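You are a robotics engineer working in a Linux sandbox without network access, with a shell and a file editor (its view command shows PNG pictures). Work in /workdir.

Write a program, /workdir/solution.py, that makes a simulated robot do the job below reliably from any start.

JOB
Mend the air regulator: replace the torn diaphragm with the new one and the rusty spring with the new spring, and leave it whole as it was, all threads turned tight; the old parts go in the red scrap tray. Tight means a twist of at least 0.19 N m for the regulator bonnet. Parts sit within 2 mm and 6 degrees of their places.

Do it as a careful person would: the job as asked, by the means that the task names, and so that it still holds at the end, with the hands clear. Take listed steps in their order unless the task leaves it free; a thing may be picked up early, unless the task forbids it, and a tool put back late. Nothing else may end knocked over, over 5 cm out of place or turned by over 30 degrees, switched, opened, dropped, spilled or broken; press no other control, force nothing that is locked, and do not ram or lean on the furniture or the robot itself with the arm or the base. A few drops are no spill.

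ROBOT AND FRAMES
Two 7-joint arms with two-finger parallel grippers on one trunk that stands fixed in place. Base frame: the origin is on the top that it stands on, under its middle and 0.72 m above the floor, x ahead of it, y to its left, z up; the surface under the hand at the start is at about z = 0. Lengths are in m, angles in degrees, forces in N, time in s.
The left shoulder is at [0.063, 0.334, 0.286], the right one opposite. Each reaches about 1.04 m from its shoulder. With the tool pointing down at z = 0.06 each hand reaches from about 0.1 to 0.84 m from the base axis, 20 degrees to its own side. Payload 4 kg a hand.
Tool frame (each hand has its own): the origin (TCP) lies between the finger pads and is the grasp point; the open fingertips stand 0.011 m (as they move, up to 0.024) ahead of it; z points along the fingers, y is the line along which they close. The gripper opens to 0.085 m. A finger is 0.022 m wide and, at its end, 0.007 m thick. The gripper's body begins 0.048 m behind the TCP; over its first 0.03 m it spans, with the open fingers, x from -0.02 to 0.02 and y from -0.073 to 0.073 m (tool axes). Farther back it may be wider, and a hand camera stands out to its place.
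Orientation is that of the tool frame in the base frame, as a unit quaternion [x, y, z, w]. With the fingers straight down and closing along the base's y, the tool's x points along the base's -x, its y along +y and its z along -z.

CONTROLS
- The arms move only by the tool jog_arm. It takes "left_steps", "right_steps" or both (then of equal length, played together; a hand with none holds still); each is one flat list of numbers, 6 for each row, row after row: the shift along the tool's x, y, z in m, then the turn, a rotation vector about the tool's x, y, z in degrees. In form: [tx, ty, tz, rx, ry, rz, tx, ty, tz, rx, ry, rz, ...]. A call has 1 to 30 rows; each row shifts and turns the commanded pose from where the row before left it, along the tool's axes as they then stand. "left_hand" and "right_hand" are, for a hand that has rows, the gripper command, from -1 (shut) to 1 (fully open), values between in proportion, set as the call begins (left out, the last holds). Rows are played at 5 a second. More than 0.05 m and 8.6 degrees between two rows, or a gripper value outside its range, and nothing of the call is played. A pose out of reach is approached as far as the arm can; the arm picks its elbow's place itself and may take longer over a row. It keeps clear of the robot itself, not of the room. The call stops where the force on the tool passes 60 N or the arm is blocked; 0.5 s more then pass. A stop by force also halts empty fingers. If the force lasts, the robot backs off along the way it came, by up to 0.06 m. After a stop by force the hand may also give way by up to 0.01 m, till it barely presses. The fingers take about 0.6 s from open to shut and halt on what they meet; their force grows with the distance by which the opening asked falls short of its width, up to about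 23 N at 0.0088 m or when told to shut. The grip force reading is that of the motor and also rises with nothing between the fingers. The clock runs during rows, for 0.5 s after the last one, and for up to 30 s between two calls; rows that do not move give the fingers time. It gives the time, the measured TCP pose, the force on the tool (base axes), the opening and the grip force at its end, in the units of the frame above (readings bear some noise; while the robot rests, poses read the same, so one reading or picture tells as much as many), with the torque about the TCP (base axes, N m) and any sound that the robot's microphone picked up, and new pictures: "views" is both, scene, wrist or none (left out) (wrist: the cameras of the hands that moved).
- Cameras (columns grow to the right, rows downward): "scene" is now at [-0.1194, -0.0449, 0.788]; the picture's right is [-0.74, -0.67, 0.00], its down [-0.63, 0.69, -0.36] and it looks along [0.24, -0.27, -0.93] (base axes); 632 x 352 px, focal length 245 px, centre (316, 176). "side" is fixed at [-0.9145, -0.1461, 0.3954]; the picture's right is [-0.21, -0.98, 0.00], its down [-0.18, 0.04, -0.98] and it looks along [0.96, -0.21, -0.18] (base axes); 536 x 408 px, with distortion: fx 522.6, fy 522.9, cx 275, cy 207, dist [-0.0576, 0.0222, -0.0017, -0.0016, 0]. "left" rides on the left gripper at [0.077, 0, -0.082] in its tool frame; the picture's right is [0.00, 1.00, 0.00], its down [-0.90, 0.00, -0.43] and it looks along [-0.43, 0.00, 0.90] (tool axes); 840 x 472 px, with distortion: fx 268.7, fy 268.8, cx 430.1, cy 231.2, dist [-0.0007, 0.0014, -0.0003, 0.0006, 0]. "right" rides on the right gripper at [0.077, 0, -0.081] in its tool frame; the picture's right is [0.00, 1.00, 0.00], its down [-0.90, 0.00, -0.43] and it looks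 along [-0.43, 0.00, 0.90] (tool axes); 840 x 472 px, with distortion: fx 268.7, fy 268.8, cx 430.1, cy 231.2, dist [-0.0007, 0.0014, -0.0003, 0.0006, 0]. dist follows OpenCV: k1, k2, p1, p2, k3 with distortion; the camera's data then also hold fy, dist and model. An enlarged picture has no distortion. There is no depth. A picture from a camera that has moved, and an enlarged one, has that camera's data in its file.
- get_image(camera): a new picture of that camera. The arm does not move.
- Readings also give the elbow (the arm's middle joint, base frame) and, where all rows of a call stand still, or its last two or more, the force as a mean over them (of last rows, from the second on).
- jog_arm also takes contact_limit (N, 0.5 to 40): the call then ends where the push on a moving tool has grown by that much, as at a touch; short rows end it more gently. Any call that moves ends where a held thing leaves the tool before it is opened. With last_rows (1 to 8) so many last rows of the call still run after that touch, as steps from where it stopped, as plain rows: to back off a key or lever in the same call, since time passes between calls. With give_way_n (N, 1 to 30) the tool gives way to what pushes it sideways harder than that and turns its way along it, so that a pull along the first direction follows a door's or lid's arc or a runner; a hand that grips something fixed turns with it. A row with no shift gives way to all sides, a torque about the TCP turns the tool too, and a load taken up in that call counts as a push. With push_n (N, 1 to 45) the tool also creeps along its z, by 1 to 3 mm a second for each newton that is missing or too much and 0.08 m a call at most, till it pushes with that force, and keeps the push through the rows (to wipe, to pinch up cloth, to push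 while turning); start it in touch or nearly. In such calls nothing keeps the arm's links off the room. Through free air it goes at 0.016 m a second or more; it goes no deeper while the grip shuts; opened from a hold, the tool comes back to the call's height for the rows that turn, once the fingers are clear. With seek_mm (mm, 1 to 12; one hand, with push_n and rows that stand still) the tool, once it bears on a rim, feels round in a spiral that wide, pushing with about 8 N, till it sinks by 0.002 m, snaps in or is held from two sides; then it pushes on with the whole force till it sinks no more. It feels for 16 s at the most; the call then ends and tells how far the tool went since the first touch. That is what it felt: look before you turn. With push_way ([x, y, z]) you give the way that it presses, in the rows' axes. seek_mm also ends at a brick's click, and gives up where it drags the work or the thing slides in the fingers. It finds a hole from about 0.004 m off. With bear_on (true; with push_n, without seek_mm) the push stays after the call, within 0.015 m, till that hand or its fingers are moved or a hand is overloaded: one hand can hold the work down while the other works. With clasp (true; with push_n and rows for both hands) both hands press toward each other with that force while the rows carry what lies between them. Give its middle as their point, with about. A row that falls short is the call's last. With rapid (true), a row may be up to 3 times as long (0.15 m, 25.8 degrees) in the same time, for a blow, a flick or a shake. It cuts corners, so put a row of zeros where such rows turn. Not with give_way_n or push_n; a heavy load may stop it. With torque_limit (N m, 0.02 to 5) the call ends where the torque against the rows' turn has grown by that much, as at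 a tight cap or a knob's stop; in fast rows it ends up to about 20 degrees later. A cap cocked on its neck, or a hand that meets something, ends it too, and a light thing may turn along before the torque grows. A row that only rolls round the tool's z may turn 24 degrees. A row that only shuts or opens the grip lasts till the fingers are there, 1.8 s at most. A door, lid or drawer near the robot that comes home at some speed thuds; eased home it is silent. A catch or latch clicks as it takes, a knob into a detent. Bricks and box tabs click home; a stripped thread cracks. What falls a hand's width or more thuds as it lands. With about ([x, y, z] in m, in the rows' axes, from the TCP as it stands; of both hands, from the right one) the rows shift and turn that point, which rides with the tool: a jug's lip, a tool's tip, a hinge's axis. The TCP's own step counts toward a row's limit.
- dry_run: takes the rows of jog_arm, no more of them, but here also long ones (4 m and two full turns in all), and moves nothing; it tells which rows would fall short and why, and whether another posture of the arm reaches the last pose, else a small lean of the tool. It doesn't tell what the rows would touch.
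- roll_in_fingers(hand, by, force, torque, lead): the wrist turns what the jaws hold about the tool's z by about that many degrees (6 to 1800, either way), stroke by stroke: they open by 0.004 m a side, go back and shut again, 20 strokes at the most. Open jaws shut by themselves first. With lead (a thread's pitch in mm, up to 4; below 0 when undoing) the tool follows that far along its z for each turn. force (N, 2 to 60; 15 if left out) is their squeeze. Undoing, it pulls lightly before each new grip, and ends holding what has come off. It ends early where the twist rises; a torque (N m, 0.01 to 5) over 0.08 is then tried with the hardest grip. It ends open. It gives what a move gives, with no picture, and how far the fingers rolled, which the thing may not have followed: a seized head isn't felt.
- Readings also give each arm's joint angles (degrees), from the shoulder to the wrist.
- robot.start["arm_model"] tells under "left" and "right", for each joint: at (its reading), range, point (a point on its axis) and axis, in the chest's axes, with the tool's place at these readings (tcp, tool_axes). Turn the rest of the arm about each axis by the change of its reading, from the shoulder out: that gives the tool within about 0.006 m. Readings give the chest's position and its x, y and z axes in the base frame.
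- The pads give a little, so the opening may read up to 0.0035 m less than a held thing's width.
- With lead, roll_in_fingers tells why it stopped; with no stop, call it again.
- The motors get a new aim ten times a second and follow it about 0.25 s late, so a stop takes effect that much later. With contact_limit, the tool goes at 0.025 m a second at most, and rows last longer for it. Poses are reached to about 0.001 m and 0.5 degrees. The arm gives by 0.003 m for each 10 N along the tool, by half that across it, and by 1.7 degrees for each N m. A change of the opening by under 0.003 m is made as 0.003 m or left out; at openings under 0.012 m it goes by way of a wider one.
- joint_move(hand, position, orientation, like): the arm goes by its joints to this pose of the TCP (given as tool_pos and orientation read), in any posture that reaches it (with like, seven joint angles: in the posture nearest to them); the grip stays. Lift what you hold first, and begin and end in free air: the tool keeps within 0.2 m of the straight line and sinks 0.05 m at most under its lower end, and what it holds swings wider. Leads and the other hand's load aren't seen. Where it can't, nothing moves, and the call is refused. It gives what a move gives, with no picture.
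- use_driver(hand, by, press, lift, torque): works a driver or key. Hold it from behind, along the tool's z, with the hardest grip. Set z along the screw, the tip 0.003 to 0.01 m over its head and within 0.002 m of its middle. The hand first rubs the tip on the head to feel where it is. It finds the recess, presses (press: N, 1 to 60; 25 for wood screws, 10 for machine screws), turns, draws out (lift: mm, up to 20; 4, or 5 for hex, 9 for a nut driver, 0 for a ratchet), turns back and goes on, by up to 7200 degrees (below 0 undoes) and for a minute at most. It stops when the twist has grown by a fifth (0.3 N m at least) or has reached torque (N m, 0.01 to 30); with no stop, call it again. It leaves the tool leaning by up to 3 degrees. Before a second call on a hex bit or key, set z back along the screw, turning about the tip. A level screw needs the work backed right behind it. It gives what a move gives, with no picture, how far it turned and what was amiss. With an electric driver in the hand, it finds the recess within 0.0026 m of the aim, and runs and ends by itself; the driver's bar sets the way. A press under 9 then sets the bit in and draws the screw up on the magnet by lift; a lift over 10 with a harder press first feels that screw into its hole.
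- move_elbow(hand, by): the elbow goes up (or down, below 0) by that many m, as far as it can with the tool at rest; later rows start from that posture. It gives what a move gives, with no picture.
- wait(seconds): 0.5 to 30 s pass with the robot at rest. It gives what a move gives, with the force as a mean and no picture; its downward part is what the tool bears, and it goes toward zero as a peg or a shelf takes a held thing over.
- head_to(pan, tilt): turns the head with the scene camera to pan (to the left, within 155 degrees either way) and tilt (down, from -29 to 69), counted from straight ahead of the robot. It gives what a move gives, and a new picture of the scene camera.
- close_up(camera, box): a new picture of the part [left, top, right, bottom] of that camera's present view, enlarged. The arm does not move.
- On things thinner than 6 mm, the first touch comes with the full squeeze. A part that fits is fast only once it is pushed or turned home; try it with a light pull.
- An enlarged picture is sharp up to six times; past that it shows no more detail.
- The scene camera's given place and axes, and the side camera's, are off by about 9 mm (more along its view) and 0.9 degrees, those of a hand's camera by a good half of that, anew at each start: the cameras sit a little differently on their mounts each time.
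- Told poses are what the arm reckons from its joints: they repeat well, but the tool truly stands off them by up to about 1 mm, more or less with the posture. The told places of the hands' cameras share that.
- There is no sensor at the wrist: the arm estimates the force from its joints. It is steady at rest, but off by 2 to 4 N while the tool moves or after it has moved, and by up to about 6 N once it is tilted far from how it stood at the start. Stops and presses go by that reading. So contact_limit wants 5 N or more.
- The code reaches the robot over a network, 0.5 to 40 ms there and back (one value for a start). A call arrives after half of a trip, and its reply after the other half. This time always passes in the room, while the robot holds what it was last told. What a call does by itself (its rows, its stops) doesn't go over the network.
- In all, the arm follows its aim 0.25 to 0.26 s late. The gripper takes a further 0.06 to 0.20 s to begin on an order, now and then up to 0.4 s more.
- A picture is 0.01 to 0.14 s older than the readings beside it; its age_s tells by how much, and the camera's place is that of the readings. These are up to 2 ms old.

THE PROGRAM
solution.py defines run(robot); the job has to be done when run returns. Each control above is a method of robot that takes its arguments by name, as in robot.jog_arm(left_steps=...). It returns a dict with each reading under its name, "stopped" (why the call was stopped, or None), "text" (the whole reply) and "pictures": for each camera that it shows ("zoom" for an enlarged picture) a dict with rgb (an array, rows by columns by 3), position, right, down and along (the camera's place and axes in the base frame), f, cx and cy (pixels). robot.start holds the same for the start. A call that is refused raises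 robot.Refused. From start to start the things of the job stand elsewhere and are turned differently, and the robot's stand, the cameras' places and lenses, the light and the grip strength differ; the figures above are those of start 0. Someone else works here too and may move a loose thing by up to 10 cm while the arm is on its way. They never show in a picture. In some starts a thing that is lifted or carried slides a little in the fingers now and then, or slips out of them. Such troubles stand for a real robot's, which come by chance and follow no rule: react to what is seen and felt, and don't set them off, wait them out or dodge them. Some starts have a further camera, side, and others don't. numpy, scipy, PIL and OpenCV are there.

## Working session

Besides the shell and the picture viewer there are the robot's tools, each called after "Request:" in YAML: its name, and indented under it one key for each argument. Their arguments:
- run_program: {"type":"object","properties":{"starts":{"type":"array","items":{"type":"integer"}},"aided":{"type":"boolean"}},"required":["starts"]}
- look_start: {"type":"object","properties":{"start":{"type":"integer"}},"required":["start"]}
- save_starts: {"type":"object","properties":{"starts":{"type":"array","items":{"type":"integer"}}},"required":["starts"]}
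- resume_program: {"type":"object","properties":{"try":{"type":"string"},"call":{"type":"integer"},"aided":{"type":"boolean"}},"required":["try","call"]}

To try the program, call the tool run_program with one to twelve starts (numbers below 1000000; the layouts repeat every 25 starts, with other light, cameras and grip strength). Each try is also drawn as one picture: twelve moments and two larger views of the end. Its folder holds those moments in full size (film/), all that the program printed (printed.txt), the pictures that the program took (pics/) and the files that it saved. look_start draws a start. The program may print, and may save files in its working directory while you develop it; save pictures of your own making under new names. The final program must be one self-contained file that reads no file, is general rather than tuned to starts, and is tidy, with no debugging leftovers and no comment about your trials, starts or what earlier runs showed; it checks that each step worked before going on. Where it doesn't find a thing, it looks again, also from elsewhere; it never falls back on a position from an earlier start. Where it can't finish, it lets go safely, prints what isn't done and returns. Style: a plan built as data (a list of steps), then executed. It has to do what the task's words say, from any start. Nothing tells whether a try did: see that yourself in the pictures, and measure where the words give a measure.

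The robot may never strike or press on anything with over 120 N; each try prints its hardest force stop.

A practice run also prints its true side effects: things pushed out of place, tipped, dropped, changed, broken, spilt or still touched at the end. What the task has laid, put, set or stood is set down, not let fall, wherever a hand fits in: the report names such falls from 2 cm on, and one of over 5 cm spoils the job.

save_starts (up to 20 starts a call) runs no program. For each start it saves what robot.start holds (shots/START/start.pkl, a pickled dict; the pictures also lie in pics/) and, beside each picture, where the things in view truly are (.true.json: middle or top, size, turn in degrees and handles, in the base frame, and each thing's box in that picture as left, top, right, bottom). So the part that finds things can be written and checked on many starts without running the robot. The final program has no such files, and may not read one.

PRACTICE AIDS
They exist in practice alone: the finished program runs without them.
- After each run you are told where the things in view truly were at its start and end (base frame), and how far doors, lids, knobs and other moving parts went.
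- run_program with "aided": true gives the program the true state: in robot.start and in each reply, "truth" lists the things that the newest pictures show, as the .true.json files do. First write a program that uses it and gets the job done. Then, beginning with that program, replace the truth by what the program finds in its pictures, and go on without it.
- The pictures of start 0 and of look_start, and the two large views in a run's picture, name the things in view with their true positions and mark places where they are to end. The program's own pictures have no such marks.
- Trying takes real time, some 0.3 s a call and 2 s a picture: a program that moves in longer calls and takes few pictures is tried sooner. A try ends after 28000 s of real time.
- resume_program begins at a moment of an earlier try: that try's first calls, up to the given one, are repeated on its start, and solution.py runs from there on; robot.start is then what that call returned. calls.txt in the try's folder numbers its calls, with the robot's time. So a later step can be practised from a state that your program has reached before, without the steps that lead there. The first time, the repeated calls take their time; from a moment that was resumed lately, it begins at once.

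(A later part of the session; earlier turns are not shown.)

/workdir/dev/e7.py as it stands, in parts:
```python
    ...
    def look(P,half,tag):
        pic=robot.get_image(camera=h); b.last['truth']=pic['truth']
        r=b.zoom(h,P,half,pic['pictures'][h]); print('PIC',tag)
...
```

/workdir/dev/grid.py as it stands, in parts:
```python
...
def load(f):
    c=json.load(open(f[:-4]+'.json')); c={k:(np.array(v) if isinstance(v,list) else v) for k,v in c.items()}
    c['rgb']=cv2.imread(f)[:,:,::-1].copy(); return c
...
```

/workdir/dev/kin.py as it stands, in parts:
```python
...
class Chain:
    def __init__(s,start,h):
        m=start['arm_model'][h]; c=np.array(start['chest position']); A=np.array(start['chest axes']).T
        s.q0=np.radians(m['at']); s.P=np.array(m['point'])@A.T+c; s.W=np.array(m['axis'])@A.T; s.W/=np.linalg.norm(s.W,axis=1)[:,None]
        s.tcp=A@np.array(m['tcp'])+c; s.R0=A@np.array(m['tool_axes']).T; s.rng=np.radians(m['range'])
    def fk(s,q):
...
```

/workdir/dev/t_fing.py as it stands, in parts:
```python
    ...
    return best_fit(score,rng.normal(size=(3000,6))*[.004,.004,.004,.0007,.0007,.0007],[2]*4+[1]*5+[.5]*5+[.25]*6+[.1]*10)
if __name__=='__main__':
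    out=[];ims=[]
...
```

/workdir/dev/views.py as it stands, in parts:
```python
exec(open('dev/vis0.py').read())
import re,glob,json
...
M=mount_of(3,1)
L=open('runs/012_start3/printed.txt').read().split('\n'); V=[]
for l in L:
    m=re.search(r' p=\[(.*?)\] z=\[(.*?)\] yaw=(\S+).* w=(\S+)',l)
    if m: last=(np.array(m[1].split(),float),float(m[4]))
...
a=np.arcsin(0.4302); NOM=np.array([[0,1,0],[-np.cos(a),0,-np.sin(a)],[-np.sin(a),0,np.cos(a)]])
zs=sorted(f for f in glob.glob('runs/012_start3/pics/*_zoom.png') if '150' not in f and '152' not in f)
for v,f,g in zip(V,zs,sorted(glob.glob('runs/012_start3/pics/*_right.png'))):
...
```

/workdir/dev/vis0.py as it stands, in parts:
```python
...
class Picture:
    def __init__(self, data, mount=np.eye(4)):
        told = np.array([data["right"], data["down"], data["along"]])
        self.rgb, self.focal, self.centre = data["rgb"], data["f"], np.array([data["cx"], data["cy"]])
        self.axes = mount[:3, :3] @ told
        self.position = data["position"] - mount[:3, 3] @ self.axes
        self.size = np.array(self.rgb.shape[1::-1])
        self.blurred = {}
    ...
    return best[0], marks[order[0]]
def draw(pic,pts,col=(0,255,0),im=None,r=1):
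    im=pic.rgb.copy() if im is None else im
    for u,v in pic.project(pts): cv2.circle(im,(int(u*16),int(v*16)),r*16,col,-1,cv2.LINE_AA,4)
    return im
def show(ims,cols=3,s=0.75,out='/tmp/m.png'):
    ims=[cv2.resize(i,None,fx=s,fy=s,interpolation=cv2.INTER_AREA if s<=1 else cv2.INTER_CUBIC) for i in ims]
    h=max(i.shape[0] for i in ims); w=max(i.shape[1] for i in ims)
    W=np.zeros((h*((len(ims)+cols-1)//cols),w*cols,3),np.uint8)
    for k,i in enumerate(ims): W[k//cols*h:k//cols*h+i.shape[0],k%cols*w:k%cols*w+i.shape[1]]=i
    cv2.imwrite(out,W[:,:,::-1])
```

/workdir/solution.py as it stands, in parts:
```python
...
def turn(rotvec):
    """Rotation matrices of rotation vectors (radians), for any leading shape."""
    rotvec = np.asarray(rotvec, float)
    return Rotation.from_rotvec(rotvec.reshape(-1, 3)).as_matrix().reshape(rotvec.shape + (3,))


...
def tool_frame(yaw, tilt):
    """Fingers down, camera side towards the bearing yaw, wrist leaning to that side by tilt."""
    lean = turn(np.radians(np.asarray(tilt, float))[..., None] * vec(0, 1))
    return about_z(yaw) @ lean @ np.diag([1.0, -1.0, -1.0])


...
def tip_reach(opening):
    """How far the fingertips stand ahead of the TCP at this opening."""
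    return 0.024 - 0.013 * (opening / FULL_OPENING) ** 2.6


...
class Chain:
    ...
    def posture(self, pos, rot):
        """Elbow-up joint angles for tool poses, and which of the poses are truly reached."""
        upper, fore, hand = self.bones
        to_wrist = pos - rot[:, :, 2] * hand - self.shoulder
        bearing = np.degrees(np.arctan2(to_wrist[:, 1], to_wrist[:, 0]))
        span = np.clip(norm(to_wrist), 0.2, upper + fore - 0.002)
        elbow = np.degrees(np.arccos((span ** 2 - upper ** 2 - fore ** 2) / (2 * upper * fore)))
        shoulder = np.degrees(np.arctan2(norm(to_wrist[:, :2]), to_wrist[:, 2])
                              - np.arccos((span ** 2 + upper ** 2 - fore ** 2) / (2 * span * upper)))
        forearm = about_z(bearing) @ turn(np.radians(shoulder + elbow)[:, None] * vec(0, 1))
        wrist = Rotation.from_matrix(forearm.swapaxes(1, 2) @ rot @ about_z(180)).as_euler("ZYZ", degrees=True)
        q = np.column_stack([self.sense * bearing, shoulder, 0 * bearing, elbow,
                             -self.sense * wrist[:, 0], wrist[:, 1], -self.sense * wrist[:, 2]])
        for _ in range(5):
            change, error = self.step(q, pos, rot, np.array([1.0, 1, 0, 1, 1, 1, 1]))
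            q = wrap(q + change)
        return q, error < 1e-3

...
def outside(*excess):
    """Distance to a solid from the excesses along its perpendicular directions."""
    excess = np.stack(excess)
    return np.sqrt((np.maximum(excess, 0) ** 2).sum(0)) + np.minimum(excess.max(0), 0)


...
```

View /tmp/m.png

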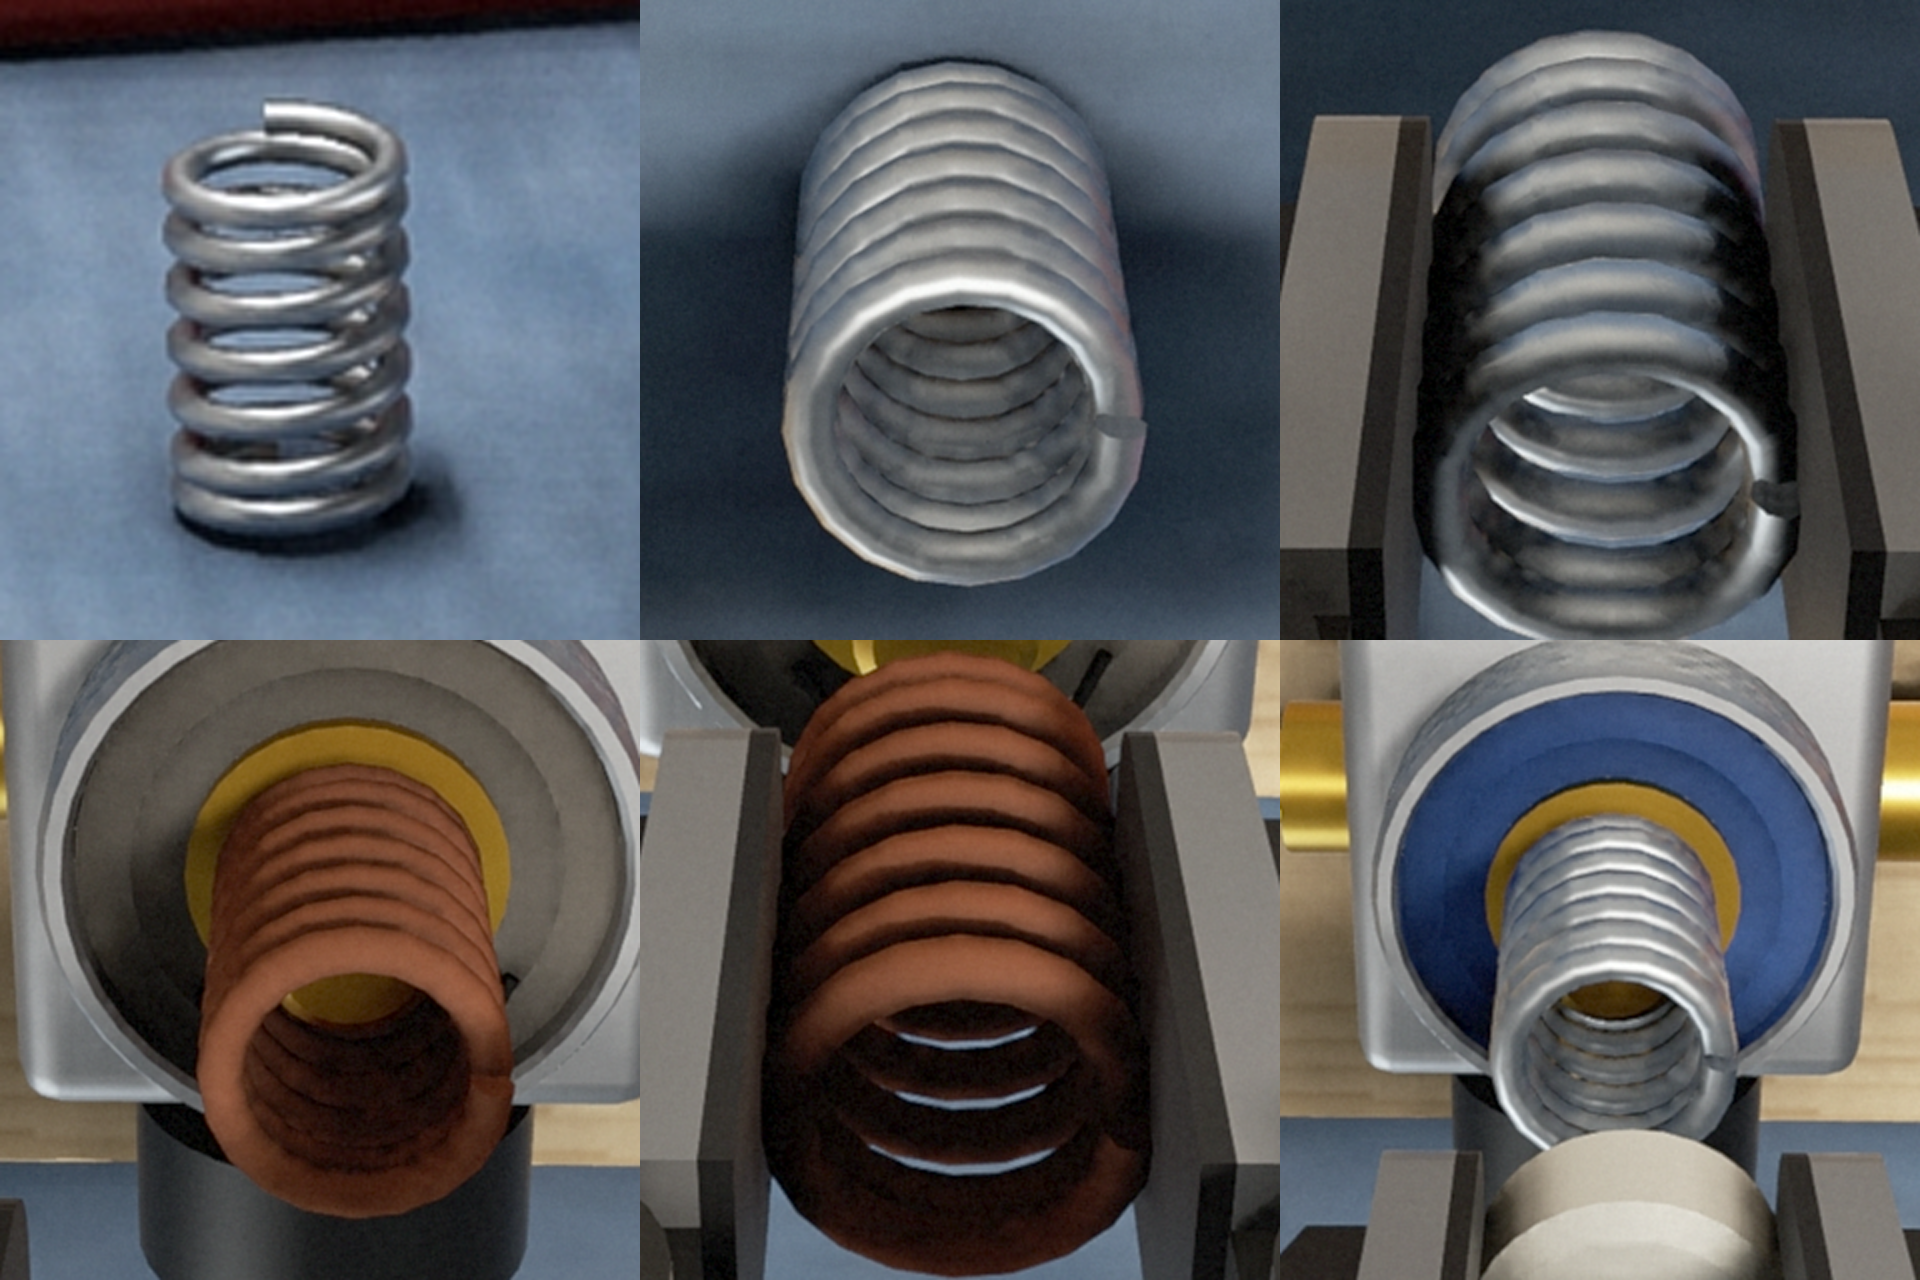

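```bash
cd /workdir && cat > src/00_head.py <<'E'
"""Mend the air regulator: swap its torn diaphragm and rusty spring for the new ones.

The head camera maps the bench. Each hand camera is calibrated on its own fingers and then measures
parts and seats by their outlines. Every move is first rehearsed on a ball model of the robot.
Lengths are in metres, angles in degrees unless they are rotation vectors.
"""
from dataclasses import dataclass
from functools import cached_property
from typing import NamedTuple

import cv2
import numpy as np
from scipy.sparse.csgraph import dijkstra
from scipy.spatial import ConvexHull
from scipy.spatial.distance import cdist
from scipy.spatial.transform import Rotation

FULL_OPENING = 0.085
TRAY = (0.13, 0.17, 0.03)
TRAY_FLOOR = 0.004
LEAFLET = (0.42, 0.193, 0.265)
BOARD = (0.17, 0.11, 0.012)
THREAD_PITCH = 0.0015
STROKE = 96.0


class Trouble(Exception):
    """A step went wrong; it may be tried again after a fresh look."""


E
cat > src/10_kin.py <<'E'
# --------------------------------------------------------------------------- geometry

UP = np.array([0.0, 0.0, 1.0])


def vec(x, y, z=0.0):
    return np.stack(np.broadcast_arrays(x, y, z), -1).astype(float)


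def at_height(point, z):
    return vec(point[..., 0], point[..., 1], z)


def norm(v):
    return np.linalg.norm(v, axis=-1)


def unit(v):
    return v / (norm(v)[..., None] + 1e-12)


def grid(*axes):
    return np.stack(np.meshgrid(*axes, indexing="ij"), -1).reshape(-1, len(axes))


def wrap(degrees):
    return (degrees + 180.0) % 360.0 - 180.0


def turn(rotvec):
    """Rotation matrices of rotation vectors (radians), for any leading shape."""
    return Rotation.from_rotvec(rotvec.reshape(-1, 3)).as_matrix().reshape(rotvec.shape + (3,))


def about_y(degrees):
    return turn(vec(0, np.radians(degrees), 0))


def about_z(degrees):
    return turn(vec(0, 0, np.radians(degrees)))


def apply(rot, points):
    return (rot @ points[..., None])[..., 0]


class Pose(NamedTuple):
    pos: np.ndarray
    rot: np.ndarray = np.eye(3)

    def outer(self, points):
        return self.pos + apply(self.rot, points)

    def inner(self, points):
        return apply(self.rot.swapaxes(-1, -2), points - self.pos)

    def then(self, other):
        return Pose(self.outer(other.pos), self.rot @ other.rot)

    def inverse(self):
        return Pose(self.inner(np.zeros(3)), self.rot.swapaxes(-1, -2))

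    def raised(self, height):
        return Pose(self.pos + UP * height, self.rot)

    def changed(self, change):
        """Shifted and turned along its own axes by six numbers."""
        return self.then(Pose(change[..., :3], turn(change[..., 3:])))


def tool_frame(yaw, tilt):
    """Fingers down, camera side towards the bearing yaw, wrist leaning to that side by tilt."""
    return about_z(yaw) @ about_y(tilt) @ np.diag([1.0, -1.0, -1.0])


def outside(*excess):
    """Distance to a solid from the excesses along its perpendicular directions."""
    excess = np.stack(excess)
    return np.sqrt((np.maximum(excess, 0) ** 2).sum(0)) + np.minimum(excess.max(0), 0)


def box_distance(p, length, width, height):
    return outside(abs(p[..., 0]) - length / 2, abs(p[..., 1]) - width / 2, p[..., 2] - height)


def tray_distance(p):
    return outside(box_distance(p, *TRAY), np.minimum(TRAY[0] / 2 - abs(p[..., 0]), TRAY[1] / 2 - abs(p[..., 1])) - 0.005)


def leaflet_distance(p):
    length, depth, height = LEAFLET
    face = (p[..., 2] * depth - (p[..., 1] + depth / 2) * height) / np.hypot(depth, height)
    return outside(abs(p[..., 0]) - length / 2, np.maximum(face, outside(p[..., 1] - depth / 2, p[..., 2] - height)))


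def regulator_distance(p):
    boxes = ((BOARD[0], BOARD[1] + 0.012, BOARD[2]), (0.142, 0.024, 0.047), (0.042, 0.122, 0.054), (0.056, 0.056, 0.067))
    return np.min([box_distance(p, *size) for size in boxes], axis=0)


def balls_along(start, end, count, radius):
    return np.column_stack([np.linspace(start, end, count), np.full(count, radius)])


def behind_balls(eye, points, balls):
    """Which points have one of the balls [x, y, z, radius] on their line of sight."""
    rays, centres = points - eye, balls[:, :3] - eye
    along = np.clip(unit(rays) @ centres.T, 0, norm(rays)[:, None])
    nearest = norm(centres) ** 2 - 2 * along * (unit(rays) @ centres.T) + along ** 2
    return ((nearest < balls[:, 3] ** 2) & (norm(centres) > balls[:, 3] + 0.01)).any(1)


# --------------------------------------------------------------------------- the robot's body

MAST = np.vstack([balls_along(vec(0, 0, 0.02), vec(0, 0, 0.04), 2, 0.049),
                  balls_along(vec(-0.062, 0, 0.095), vec(0, 0, 0.07), 2, 0.036),
                  balls_along(vec(-0.04, -0.015, 0.098), vec(0.067, -0.015, 0.098), 9, 0.014),
                  balls_along(vec(-0.04, 0.015, 0.098), vec(0.067, 0.015, 0.098), 9, 0.014),
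                  balls_along(vec(0, 0, 0.11), vec(-0.15, 0, 0.7), 28, 0.021),
                  balls_along(vec(-0.16, 0, 0.79), vec(-0.11, 0, 0.79), 2, 0.07)])
FINGER_BALLS = 12


def tip_reach(opening):
    """How far the fingertips stand ahead of the TCP at this opening."""
    return np.sqrt(0.057 ** 2 - (opening / 2 - 0.0058) ** 2) - 0.0329


def hand_balls(opening):
    """Balls [x, y, z, radius] in the tool frame that cover the hand; the fingers come last."""
    y, tip = opening / 2, tip_reach(opening)
    body = [(0, -0.022, -0.07, 0.026), (0, 0.022, -0.07, 0.026), (0, 0, -0.12, 0.042),
            (0.085, 0, -0.098, 0.022), (0.056, 0, -0.116, 0.012), (-0.042, 0, -0.097, 0.021),
            (-0.042, 0, -0.115, 0.021)] + [(0.056, side, -0.148, 0.023) for side in (-0.03, 0, 0.03)]
    links = [balls_along(vec(0, s * (y + 0.024), tip - 0.044), vec(0, s * 0.056, -0.073), 4, 0.016) for s in (-1, 1)]
    fingers = grid((-0.005, 0.005), (-y - 0.006, y + 0.006), tip - np.array([0.006, 0.018, 0.03]), [0.0075])
    return np.vstack([body, *links, fingers])


class Chain:
    """Kinematics of one arm; any number of postures go at once."""

    def __init__(self, start, hand):
        model = start["arm_model"][hand]
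        chest = Pose(np.array(start["chest position"]), np.array(start["chest axes"]).T)
        self.rest = np.array(model["at"], float)
        self.limits = np.array(model["range"], float)
        self.points = chest.outer(np.array(model["point"]))
        self.axes = unit(apply(chest.rot, np.array(model["axis"])))
        self.tool = Pose(chest.outer(np.array(model["tcp"])),
                         Rotation.from_matrix(chest.rot @ np.array(model["tool_axes"]).T).as_matrix())
        self.shoulder = at_height(self.points[0], self.points[1, 2])
        self.sense = np.sign(self.axes[0, 2])
        shoulder, elbow, wrist = self.points[[1, 3, 5]]
        self.bones = norm(elbow - shoulder), norm(wrist - elbow), norm(self.tool.pos - wrist)
        foot = at_height(self.shoulder, 0.025)
        hinges = [balls_along(self.points[i] - self.axes[i] * half, self.points[i] + self.axes[i] * half, 2, radius)
                  for i, half, radius in ((1, 0.016, 0.052), (3, 0.022, 0.052), (5, 0.018, 0.042))]
        links = {0: [balls_along(foot, foot + UP * 0.21, 7, 0.049), balls_along(foot - vec(0.028, 0), foot + vec(-0.028, 0, 0.035), 2, 0.047)],
                 1: [hinges[0]],
                 2: [balls_along(shoulder, elbow, 10, 0.052)[1:-1], hinges[1]],
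                 4: [balls_along(elbow, wrist, 8, 0.048)[1:-1], hinges[2]],
                 6: [balls_along(wrist, self.tool.pos, 9, 0.04)[1:5]]}
        self.body = np.vstack([balls for link in links.values() for balls in link])
        self.link = np.concatenate([np.full(len(balls), i) for i, link in links.items() for balls in link])

    def _links(self, q):
        rot, shift = [np.broadcast_to(np.eye(3), q.shape[:-1] + (3, 3))], [np.zeros(q.shape[:-1] + (3,))]
        turns = turn(np.radians(q - self.rest)[..., None] * self.axes)
        for i, point in enumerate(self.points):
            shift.append(shift[-1] + apply(rot[-1], point - turns[..., i, :, :] @ point))
            rot.append(rot[-1] @ turns[..., i, :, :])
        return np.stack(shift, -2), np.stack(rot, -3)

    def pose(self, q):
        shifts, rots = self._links(q)
        return Pose(shifts[..., 7, :], rots[..., 7, :, :]).then(self.tool)

    def step(self, q, goal, free=np.ones(7)):
        """The postures after the least change of the free joints towards tool poses, and the errors before."""
        shifts, rots = self._links(q)
        here = Pose(shifts[:, 7], rots[:, 7]).then(self.tool)
        axes = apply(rots[:, :7], self.axes)
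        levers = here.pos[:, None] - apply(rots[:, :7], self.points) - shifts[:, :7]
        jac = np.concatenate([np.cross(axes, levers), axes], -1) * free[:, None]
        error = np.hstack([goal.pos - here.pos, Rotation.from_matrix(goal.rot @ here.rot.swapaxes(1, 2)).as_rotvec()])
        pull = np.linalg.solve(jac.swapaxes(1, 2) @ jac + 1e-5 * np.eye(6), error[..., None])
        return q + np.clip(np.degrees(jac @ pull)[..., 0], -30, 30), norm(error)

    def posture(self, goal):
        """Elbow-up joint angles for tool poses, and which of the poses are truly reached."""
        upper, fore, hand = self.bones
        to_wrist = goal.pos - goal.rot[:, :, 2] * hand - self.shoulder
        bearing = np.degrees(np.arctan2(to_wrist[:, 1], to_wrist[:, 0]))
        span = np.clip(norm(to_wrist), 0.2, upper + fore - 0.002)
        elbow = np.degrees(np.arccos((span ** 2 - upper ** 2 - fore ** 2) / (2 * upper * fore)))
        shoulder = np.degrees(np.arctan2(norm(to_wrist[:, :2]), to_wrist[:, 2])
                              - np.arccos((span ** 2 + upper ** 2 - fore ** 2) / (2 * span * upper)))
        bend = (about_z(bearing) @ about_y(shoulder + elbow)).swapaxes(1, 2) @ goal.rot @ about_z(180)
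        roll = np.degrees(np.arctan2(bend[:, 1, 2], bend[:, 0, 2]))
        pitch = np.degrees(np.arccos(np.clip(bend[:, 2, 2], -1, 1)))
        twist = np.degrees(np.arctan2(bend[:, 2, 1], -bend[:, 2, 0]))
        flip = abs(roll) > 90
        q = np.column_stack([self.sense * bearing, shoulder, 0 * bearing, elbow, -self.sense * (roll + 180 * flip),
                             np.where(flip, -pitch, pitch), -self.sense * (twist + 180 * flip)])
        for _ in range(4):
            q, error = self.step(q, goal, np.array([1.0, 1, 0, 1, 1, 1, 1]))
        return wrap(q), error < 1e-3

    def spare_angle(self, q):
        """Degrees left before a joint nears its limit or the elbow straightens."""
        spare = np.minimum(q - self.limits[:, 0], self.limits[:, 1] - q) - [10, 5, 10, 2, 10, 5, 12]
        return np.minimum(spare.min(-1), q[..., 3] - 14)

    def balls(self, q, in_tool):
        """The arm's balls from its foot outward, followed by those given in the tool frame."""
        shifts, rots = self._links(q)
        link = np.r_[self.link, np.full(len(in_tool), 7)]
        at_rest = np.vstack([self.body[:, :3], self.tool.outer(in_tool[:, :3])])
        centres = apply(rots[..., link, :, :], at_rest) + shifts[..., link, :]
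        radii = np.broadcast_to(np.r_[self.body[:, 3], in_tool[:, 3]][:, None], centres.shape[:-1] + (1,))
        return np.concatenate([centres, radii], -1)


E
cat > src/20_parts.py <<'E'
# --------------------------------------------------------------------------- the parts

@dataclass(frozen=True, eq=False)
class Shape:
    """A turned part. Its frame has the origin in the middle of its foot and z along its axis."""
    profile: tuple      # corners (radius, height) from the foot up
    width: float        # between the fingers when held
    tip: float          # the fingers reach down to this height on it
    pinch: float        # the middle of the pads crosses its axis at this height
    seat: float         # height of its foot in the regulator
    entry: float        # this far above its seat it can first touch something
    hover: float = 0.05
    spins = (0.0,)

    @cached_property
    def radius(self):
        return max(r for r, _ in self.profile)

    @cached_property
    def height(self):
        return self.profile[-1][1]

    def distance(self, p):
        return outside(norm(p[..., :2]) - self.radius, p[..., 2] - self.height, -p[..., 2])

    def hides(self, eye, points):
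        radii, heights = np.transpose(self.profile)
        p = points[:, None] + unit(eye - points)[:, None] * np.arange(0.001, 0.14, 0.001)[:, None]
        return (norm(p[..., :2]) < np.interp(p[..., 2], heights, radii, 0, 0) - 0.0002).any(1)

    def outline(self, eye):
        """Points and directions of the rims and flanks that are seen from the eye."""
        radii, heights = np.transpose(self.profile)
        angles = np.linspace(0, 2 * np.pi, 48, endpoint=False)[:, None]
        rims = vec(radii * np.cos(angles), radii * np.sin(angles), heights)
        points, tangents = [rims.reshape(-1, 3)], [unit(np.cross(UP, rims)).reshape(-1, 3)]
        for (radius, low), (above, high) in zip(self.profile, self.profile[1:]):
            if radius == above < norm(eye[:2]):
                flanks = np.arctan2(eye[1], eye[0]) + np.arccos(radius / norm(eye[:2])) * np.array([[-1], [1]])
                points.append(vec(radius * np.cos(flanks), radius * np.sin(flanks),
                                  np.arange(low + 0.001, high, 0.002)).reshape(-1, 3))
                tangents.append(UP + 0 * points[-1])
        points, tangents = np.vstack(points), np.vstack(tangents)
        seen = ~self.hides(eye, points)
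        return points[seen], tangents[seen]

    def edges(self, eye):
        return self.outline(eye)


class Coil(Shape):
    """A spring: a cylinder at first sight, seven turns of wire when measured closely."""
    spins = tuple(range(0, 360, 30))

    def edges(self, eye):
        wire, turns = 0.0015, np.linspace(0, 7, 253)
        angles, radius = 2 * np.pi * turns, self.radius - wire
        middle = vec(radius * np.cos(angles), radius * np.sin(angles),
                     np.interp(turns, (0, 1, 6, 7), (wire, 3 * wire, self.height - 3 * wire, self.height - wire)))
        tangents = unit(np.gradient(middle, axis=0))
        aside = unit(np.cross(tangents, middle - eye)) * wire
        points, tangents = np.vstack([middle + aside, middle - aside]), np.vstack([tangents, tangents])
        seen = ~behind_balls(eye, points, np.column_stack([middle, np.full(len(middle), 0.93 * wire)]))
        return points[seen], tangents[seen]


@dataclass(frozen=True, eq=False)
class Part:
    name: str
    shape: Shape


DIAPHRAGM = Shape(((0.022, 0), (0.022, 0.002), (0.013, 0.003), (0.013, 0.004), (0.007, 0.004), (0.007, 0.017), (0.006, 0.018)),
                  width=0.014, tip=0.0065, pinch=0.022, seat=0.063, entry=0.005)
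SPRING = Coil(((0.011, 0.001), (0.011, 0.034)), width=0.0216, tip=0.0105, pinch=0.028, seat=0.067, entry=0.015)

NECK = Part("regulator's neck", Shape(((0.0253, 0), (0.0245, 0.011), (0.023, 0.011)), 0, 0, 0, seat=0.056, entry=0))
TORN_DIAPHRAGM = Part("torn diaphragm", DIAPHRAGM)
NEW_DIAPHRAGM = Part("new diaphragm", DIAPHRAGM)
RUSTY_SPRING = Part("rusty spring", SPRING)
NEW_SPRING = Part("new spring", SPRING)
BUTTON = Part("spring button", Shape(((0.0072, 0), (0.0072, 0.006), (0.011, 0.006), (0.011, 0.0145), (0.0095, 0.016)),
                                     width=0.0221, tip=0.007, pinch=0.018, seat=0.095, entry=0.007))
BONNET = Part("regulator bonnet", Shape(((0.0287, 0), (0.0287, 0.014), (0.0172, 0.027), (0.0172, 0.055), (0.0155, 0.058), (0.004, 0.062),
                                         (0.004, 0.073), (0.003, 0.074)),
                                        width=0.0343, tip=0.033, pinch=0.05, seat=0.057, entry=0.012, hover=0.068))


E
cat > src/30_sight.py <<'E'
# --------------------------------------------------------------------------- pictures

def sample(image, pixels):
    """The image's values at pixel places of any leading shape."""
    flat = pixels.reshape(-1, 2).astype(np.float32)
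    rows = np.resize(flat, (len(flat) // 1024 + 1, 1024, 2))
    values = cv2.remap(image, rows, None, cv2.INTER_LINEAR, borderMode=cv2.BORDER_CONSTANT)
    return values.reshape(-1, *image.shape[2:])[:len(flat)].reshape(pixels.shape[:-1] + image.shape[2:])


class Picture:
    """A picture with its camera's pose, corrected by how the camera truly sits on its mount."""

    def __init__(self, data, mount):
        self.told = Pose(np.array(data["position"]), np.column_stack([data["right"], data["down"], data["along"]]))
        self.camera = self.told.then(mount)
        self.rgb = data["rgb"].astype(np.float32)
        self.focal, self.centre = data["f"], np.array([data["cx"], data["cy"]])
        self.size = np.array(self.rgb.shape[1::-1])
        self.blurred = {}

    def project(self, points):
        p = (points - self.camera.pos) @ self.camera.rot
        return p[..., :2] / np.maximum(p[..., 2:], 1e-3) * self.focal + self.centre

    def lift(self, pixels, height):
        """Where the rays of pixels meet a level."""
        rays = vec(*((pixels - self.centre) / self.focal).T, 1) @ self.camera.rot.T
        return self.camera.pos + rays * (height - self.camera.pos[2]) / np.minimum(rays[..., 2:], -0.05)

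    def shows(self, points, border=4):
        pixels = self.project(points)
        return ((pixels > border) & (pixels < self.size - border)).all(-1)

    def scale(self, points):
        """Pixels per metre at the points."""
        return self.focal / np.maximum(self.camera.inner(points)[..., 2], 1e-3)

    def box_around(self, points):
        pixels = self.project(points)
        low, high = pixels.min(0), pixels.max(0)
        size = self.size * np.clip(((high - low) / self.size).max(), 1 / 6, 1)
        corner = np.clip((low + high - size) / 2, 0, self.size - size)
        return [int(v) for v in (*corner, *(corner + size))]

    @cached_property
    def levels(self):
        return np.log(cv2.GaussianBlur(self.rgb, (0, 0), 1.0) + 8)

    @cached_property
    def blueness(self):
        return self.levels[..., 2] - self.levels[..., 0]

    @cached_property
    def redness(self):
        return 2 * self.levels[..., 0] - 2 * self.levels[..., 1] + np.minimum(self.levels[..., 2] - self.levels[..., 1], 0)

    @cached_property
    def brightness(self):
        return cv2.GaussianBlur(self.rgb.mean(2), (0, 0), 10) + 12

    def across(self, points, tangents):
        """Pixel places of line elements and the directions across them."""
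        pixels = self.project(points)
        return pixels, unit(self.project(points + 1e-4 * tangents) - pixels)[..., ::-1] * [1, -1]

    def contrast(self, pixels, across, blur):
        """From 0 to 1, how strongly the colour steps across the pixels."""
        if blur not in self.blurred:
            self.blurred[blur] = cv2.GaussianBlur(self.rgb, (0, 0), blur)
        step = sample(self.blurred[blur], pixels + across * blur) - sample(self.blurred[blur], pixels - across * blur)
        step = norm(step) / (sample(self.brightness, pixels) + 1)
        return step / (step + 0.4) * ((pixels > 2 * blur) & (pixels < self.size - 2 * blur)).all(-1)

    def covered_by(self, balls, slack):
        mask = np.zeros(self.rgb.shape[:2], np.uint8)
        for ball in balls[self.camera.inner(balls[:, :3])[:, 2] > balls[:, 3] + 0.03]:
            cv2.circle(mask, self.project(ball[:3]).astype(int).tolist(), int((ball[3] + slack) * self.scale(ball[:3])), 1, -1)
        return mask > 0

    def area_of(self, corners):
        mask = np.zeros(self.rgb.shape[:2], np.uint8)
        return cv2.fillConvexPoly(mask, cv2.convexHull(self.project(corners).astype(np.int32)), 1) > 0


def evolve(score, guesses, stages, keep=30, count=400):
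    """The best guess and its score, after breeding the guesses through stages from coarse to fine."""
    random = np.random.default_rng(0)
    for stage in stages:
        marks = score(guesses, stage)
        order = np.argsort(-marks)[:keep]
        best = guesses[order]
        a, b, c = best[random.integers(keep, size=(3, count))]
        guesses = np.vstack([best, a + (b - c) * random.uniform(0.2, 1.0, (count, 1))])
    return best[0], marks[order[0]]


def placed(picture, edges, pose, changes):
    """The edges in the picture, for each of the changes of their pose."""
    pos, rot = pose.changed(changes)
    return picture.across(pos[:, None] + edges[0] @ rot.swapaxes(1, 2), edges[1] @ rot.swapaxes(1, 2))


def search_edges(picture, edges, pose, spread):
    """The change of the pose, within about the spread, that lays the edges roughly on the picture's."""
    scale = picture.scale(pose.pos)
    few = [e[::len(e) // 100 + 1] for e in edges]

    def score(changes, blur):
        contrast = picture.contrast(*placed(picture, few, pose, changes), max(blur * scale, 0.8))
        return contrast.mean(1) - 0.002 * ((changes / spread) ** 2).sum(1)

    guesses = np.random.default_rng(0).normal(size=(3000, 6)) * spread
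    return evolve(score, guesses, [0.0015] * 3 + [0.0008] * 4 + [0.0004] * 5)[0]


def polish_edges(picture, edges, pose, spread, change):
    """The change that lays the edges exactly on the picture's, and how well the picture bears them out."""
    scale = picture.scale(pose.pos)
    nudges = np.vstack([np.zeros(6), np.eye(6) * 1e-5])
    for reach in (0.0009, 0.0007, 0.0005, 0.0004, 0.0003, 0.00025):
        pixels, across = placed(picture, edges, pose, change + nudges)
        offsets = np.linspace(-1, 1, 21) * max(reach * scale, 1.5)
        contrast = picture.contrast(pixels[0, :, None] + across[0, :, None] * offsets[:, None], across[0, :, None], 1.0)
        best = (contrast * (1 - 0.2 * (offsets / offsets[-1]) ** 2)).argmax(1)
        error, strength = offsets[best], contrast.max(1)
        weight = strength * (abs(best - 10) < 10) / (1 + (2.5 * error / offsets[-1]) ** 2) * 30 / len(error) / (1e-4 * scale) ** 2
        jac = ((pixels[1:] - pixels[0]) * across[0]).sum(-1) / 1e-5
        change = change + np.linalg.solve(jac * weight @ jac.T + np.diag(spread ** -2), jac * weight @ error - change / spread ** 2)
    beside = picture.contrast(pixels[0, :, None] + across[0, :, None] * offsets[[0, -1], None] * 3, across[0, :, None], 1.0)
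    return change, (contrast[:, 7:14].max(1) - beside.min(1)).mean()


def finger_edges(opening):
    """The edges of both pads as the hand's camera sees them, in the tool frame."""
    lines = np.array([[(11, 1.55, -36.5), (11, 1.55, -7)], [(11, 6.6, -36.5), (11, 6.6, -7)],
                      [(11, 2.2, -37.45), (11, 6, -37.45)], [(10, 0.8, -2), (10, 5.6, -2)],
                      [(-11, 0, -36.5), (-11, 0, -7)], [(-11, 0.3, -37.45), (-11, 1.8, -37.45)],
                      [(-4, 0, 0), (4, 0, 0)]]) / 1000 + vec(0, opening / 2, tip_reach(opening))
    starts, ends = np.vstack([lines, lines * [1, -1, 1]]).swapaxes(0, 1)
    return np.linspace(starts, ends, 12, axis=1).reshape(-1, 3), np.repeat(unit(ends - starts), 12, axis=0)


def spread_of(shift, tilt=(0, 0), spin=0):
    return np.r_[shift, np.radians([*tilt, spin])] + 1e-7


def measure(picture, shape, pose, spread, hidden=lambda points: False):
    """The pose of a shape near a guess, and how well the picture bears it out."""
    def in_view(edges, at, spin=np.eye(3)):
        points, tangents = (e @ spin.T for e in edges(at.inner(picture.camera.pos) @ spin))
        seen = picture.shows(at.outer(points)) & ~np.asarray(hidden(at.outer(points)))
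        return points[seen], tangents[seen]

    outline = in_view(shape.outline, pose)
    if len(outline[0]) < 20:
        return pose, 0.0
    rough = search_edges(picture, outline, pose, spread)
    spread = np.r_[spread[:5], np.pi / len(shape.spins) if len(shape.spins) > 1 else 1e-7]
    fits = [(rough, 0.0)]
    for spin in shape.spins:
        edges = in_view(shape.edges, pose.changed(rough), about_z(spin))
        if len(edges[0]) >= 20:
            fits.append(polish_edges(picture, edges, pose, spread, rough))
    change, support = max(fits, key=lambda fit: fit[1])
    return pose.changed(change * [1, 1, 1, 1, 1, 0]), support


E
cat > dev/t_parts.py <<'E'
import re,glob,json,sys,pickle,time
for f in ('00_head','10_kin','20_parts','30_sight'): exec(open(f'src/{f}.py').read())
sys.path.insert(0,'dev'); from grid import load
np.set_printoptions(precision=4, suppress=True, linewidth=200)
exec('def draw'+open('dev/vis0.py').read().split('def draw')[1].replace('pic.rgb.copy()','(255*(pic.rgb/255)**0.7).astype(np.uint8)'))
f=pickle.load(open('data/survey3.pkl','rb'))['fingers'][3]
pic=Picture(f['pic'],Pose(np.zeros(3))); tool=Pose(f['pos'],f['rot']); e=finger_edges(f['width']); sp=spread_of([.005,.005,.007],(.35,.35),.35)
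ch,s=polish_edges(pic,e,tool,sp,search_edges(pic,e,tool,sp)); print(ch[:3]*1000,np.degrees(ch[3:]),s); X=pickle.load(open('data/GX.pkl','rb'))[1][7]; print(X[:3]*1000,np.degrees(X[3:]*10))
M=pic.told.inverse().then(tool).then(tool.changed(ch).inverse()).then(pic.told)
L=open('runs/012_start3/printed.txt').read().split('\n'); V=[]
for l in L:
    m=re.search(r' p=\[(.*?)\] z=\[(.*?)\] yaw=(\S+).* w=(\S+)',l)
    if m: last=(np.array(m[1].split(),float),float(m[4]))
    if l.startswith('PIC'): V.append(dict(pos=last[0],w=last[1],tag=l[4:]))
a=np.arcsin(0.4302); NOM=np.array([[0,1,0],[-np.cos(a),0,-np.sin(a)],[-np.sin(a),0,np.cos(a)]])
zs=sorted(f for f in glob.glob('runs/012_start3/pics/*_zoom.png') if '150' not in f and '152' not in f)
for v,f in zip(V,zs):
    c=load(f); v['pic']=Picture(c,M); v['tool']=Pose(v['pos'],np.array([c['right'],c['down'],c['along']]).T@NOM)
P=lambda z:vec(.12,.185,z)
cases=[(7,NECK,P(.056)),(5,NECK,P(.056)),(5,TORN_DIAPHRAGM,P(.063)),(8,NEW_DIAPHRAGM,vec(.094,.07)),(9,NEW_DIAPHRAGM,vec(.094,.07,.03)),(10,NECK,P(.056)),
 (3,RUSTY_SPRING,P(.067)),(4,RUSTY_SPRING,P(.097)),(11,NEW_SPRING,vec(.207,.083)),(12,NEW_SPRING,vec(.207,.083,.03)),(16,NEW_SPRING,P(.067)),
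 (1,BUTTON,P(.095)),(14,BUTTON,vec(.261,.16)),(15,BUTTON,vec(.261,.16,.03)),(18,BONNET,vec(.261,.251)),(19,BONNET,vec(.261,.251,.03))]
if __name__=='__main__':
  ims=[]
  for i,part,p in cases:
    v=V[i]; pic=v['pic']; hb=hand_balls(v['w'])[-20:]; hb=np.c_[v['tool'].outer(hb[:,:3]),hb[:,3]]
    t=time.time(); pose,s=measure(pic,part.shape,Pose(p+[.003,-.002,0]),spread_of([.005,.005,.0015]),lambda q:behind_balls(pic.camera.pos,q,hb))
    print(i,v['tag'],part.name,((pose.pos-p)*1000).round(2),round(s,2),round(time.time()-t,2))
    eye=pose.inner(pic.camera.pos)
    if part.shape is SPRING:
        def sc(sp):
            R=about_z(sp); e=[x@R.T for x in SPRING.edges(eye@R)]; return pic.contrast(*pic.across(pose.outer(e[0]),e[1]),1.0).mean(),sp,e
        _,sp,e=max((sc(sp) for sp in range(0,360,5)),key=lambda x:x[0]); print('  spin',sp)
    else: e=part.shape.edges(eye)
    im=draw(pic,pose.outer(e[0])); u,w=pic.project(pose.outer(UP*part.shape.height/2)).astype(int); u=np.clip(u,236,604); ims.append(im[:,u-236:u+236])
  show(ims,4,1)
E
python3 dev/t_parts.py
```

```text
[-2.3614  2.9465  1.5467] [-0.1117  0.1787  0.1581] 0.684962
[-2.4218  2.9414  1.5431] [-0.1159  0.1638  0.2344]
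7 neck regulator's neck [ 0.35 -0.39  0.65] 0.43 0.1
5 torn diaphragm regulator's neck [-0.62 -0.23 -1.49] 0.36 0.11
5 torn diaphragm torn diaphragm [ 0.19 -0.21  0.64] 0.34 0.16
8 new diaphragm new diaphragm [ 0.33 -0.25  0.72] 0.43 0.15
9 inhand new diaphragm new diaphragm [-0.02 -0.32 -0.1 ] 0.32 0.17
10 target new diaphragm regulator's neck [-20.48   1.04   0.5 ] 0.22 0.14
3 rusty spring rusty spring [ 3.73 -0.78  1.6 ] 0.15 0.16
  spin 280
4 inhand rusty spring rusty spring [4.13 0.31 1.08] 0.24 0.19
  spin 355
11 new spring new spring [-0.07  0.06 -1.74] 0.3 0.16
  spin 265
12 inhand new spring new spring [ 0.53  3.26 -0.86] 0.17 0.2
  spin 305
16 target spring button new spring [ 3.99 -0.37  0.32] 0.19 0.15
  spin 10
1 spring button spring button [1.09 0.07 1.8 ] 0.4 0.12
14 spring button spring button [0.88 0.25 1.29] 0.41 0.14
15 inhand spring button spring button [-0.37  2.67 -0.49] 0.12 0.12
18 regulator bonnet regulator bonnet [ 1.04 -0.12  0.42] 0.32 0.15
19 inhand regulator bonnet regulator bonnet [ 2.81 -2.75  2.91] 0.1 0.15
```

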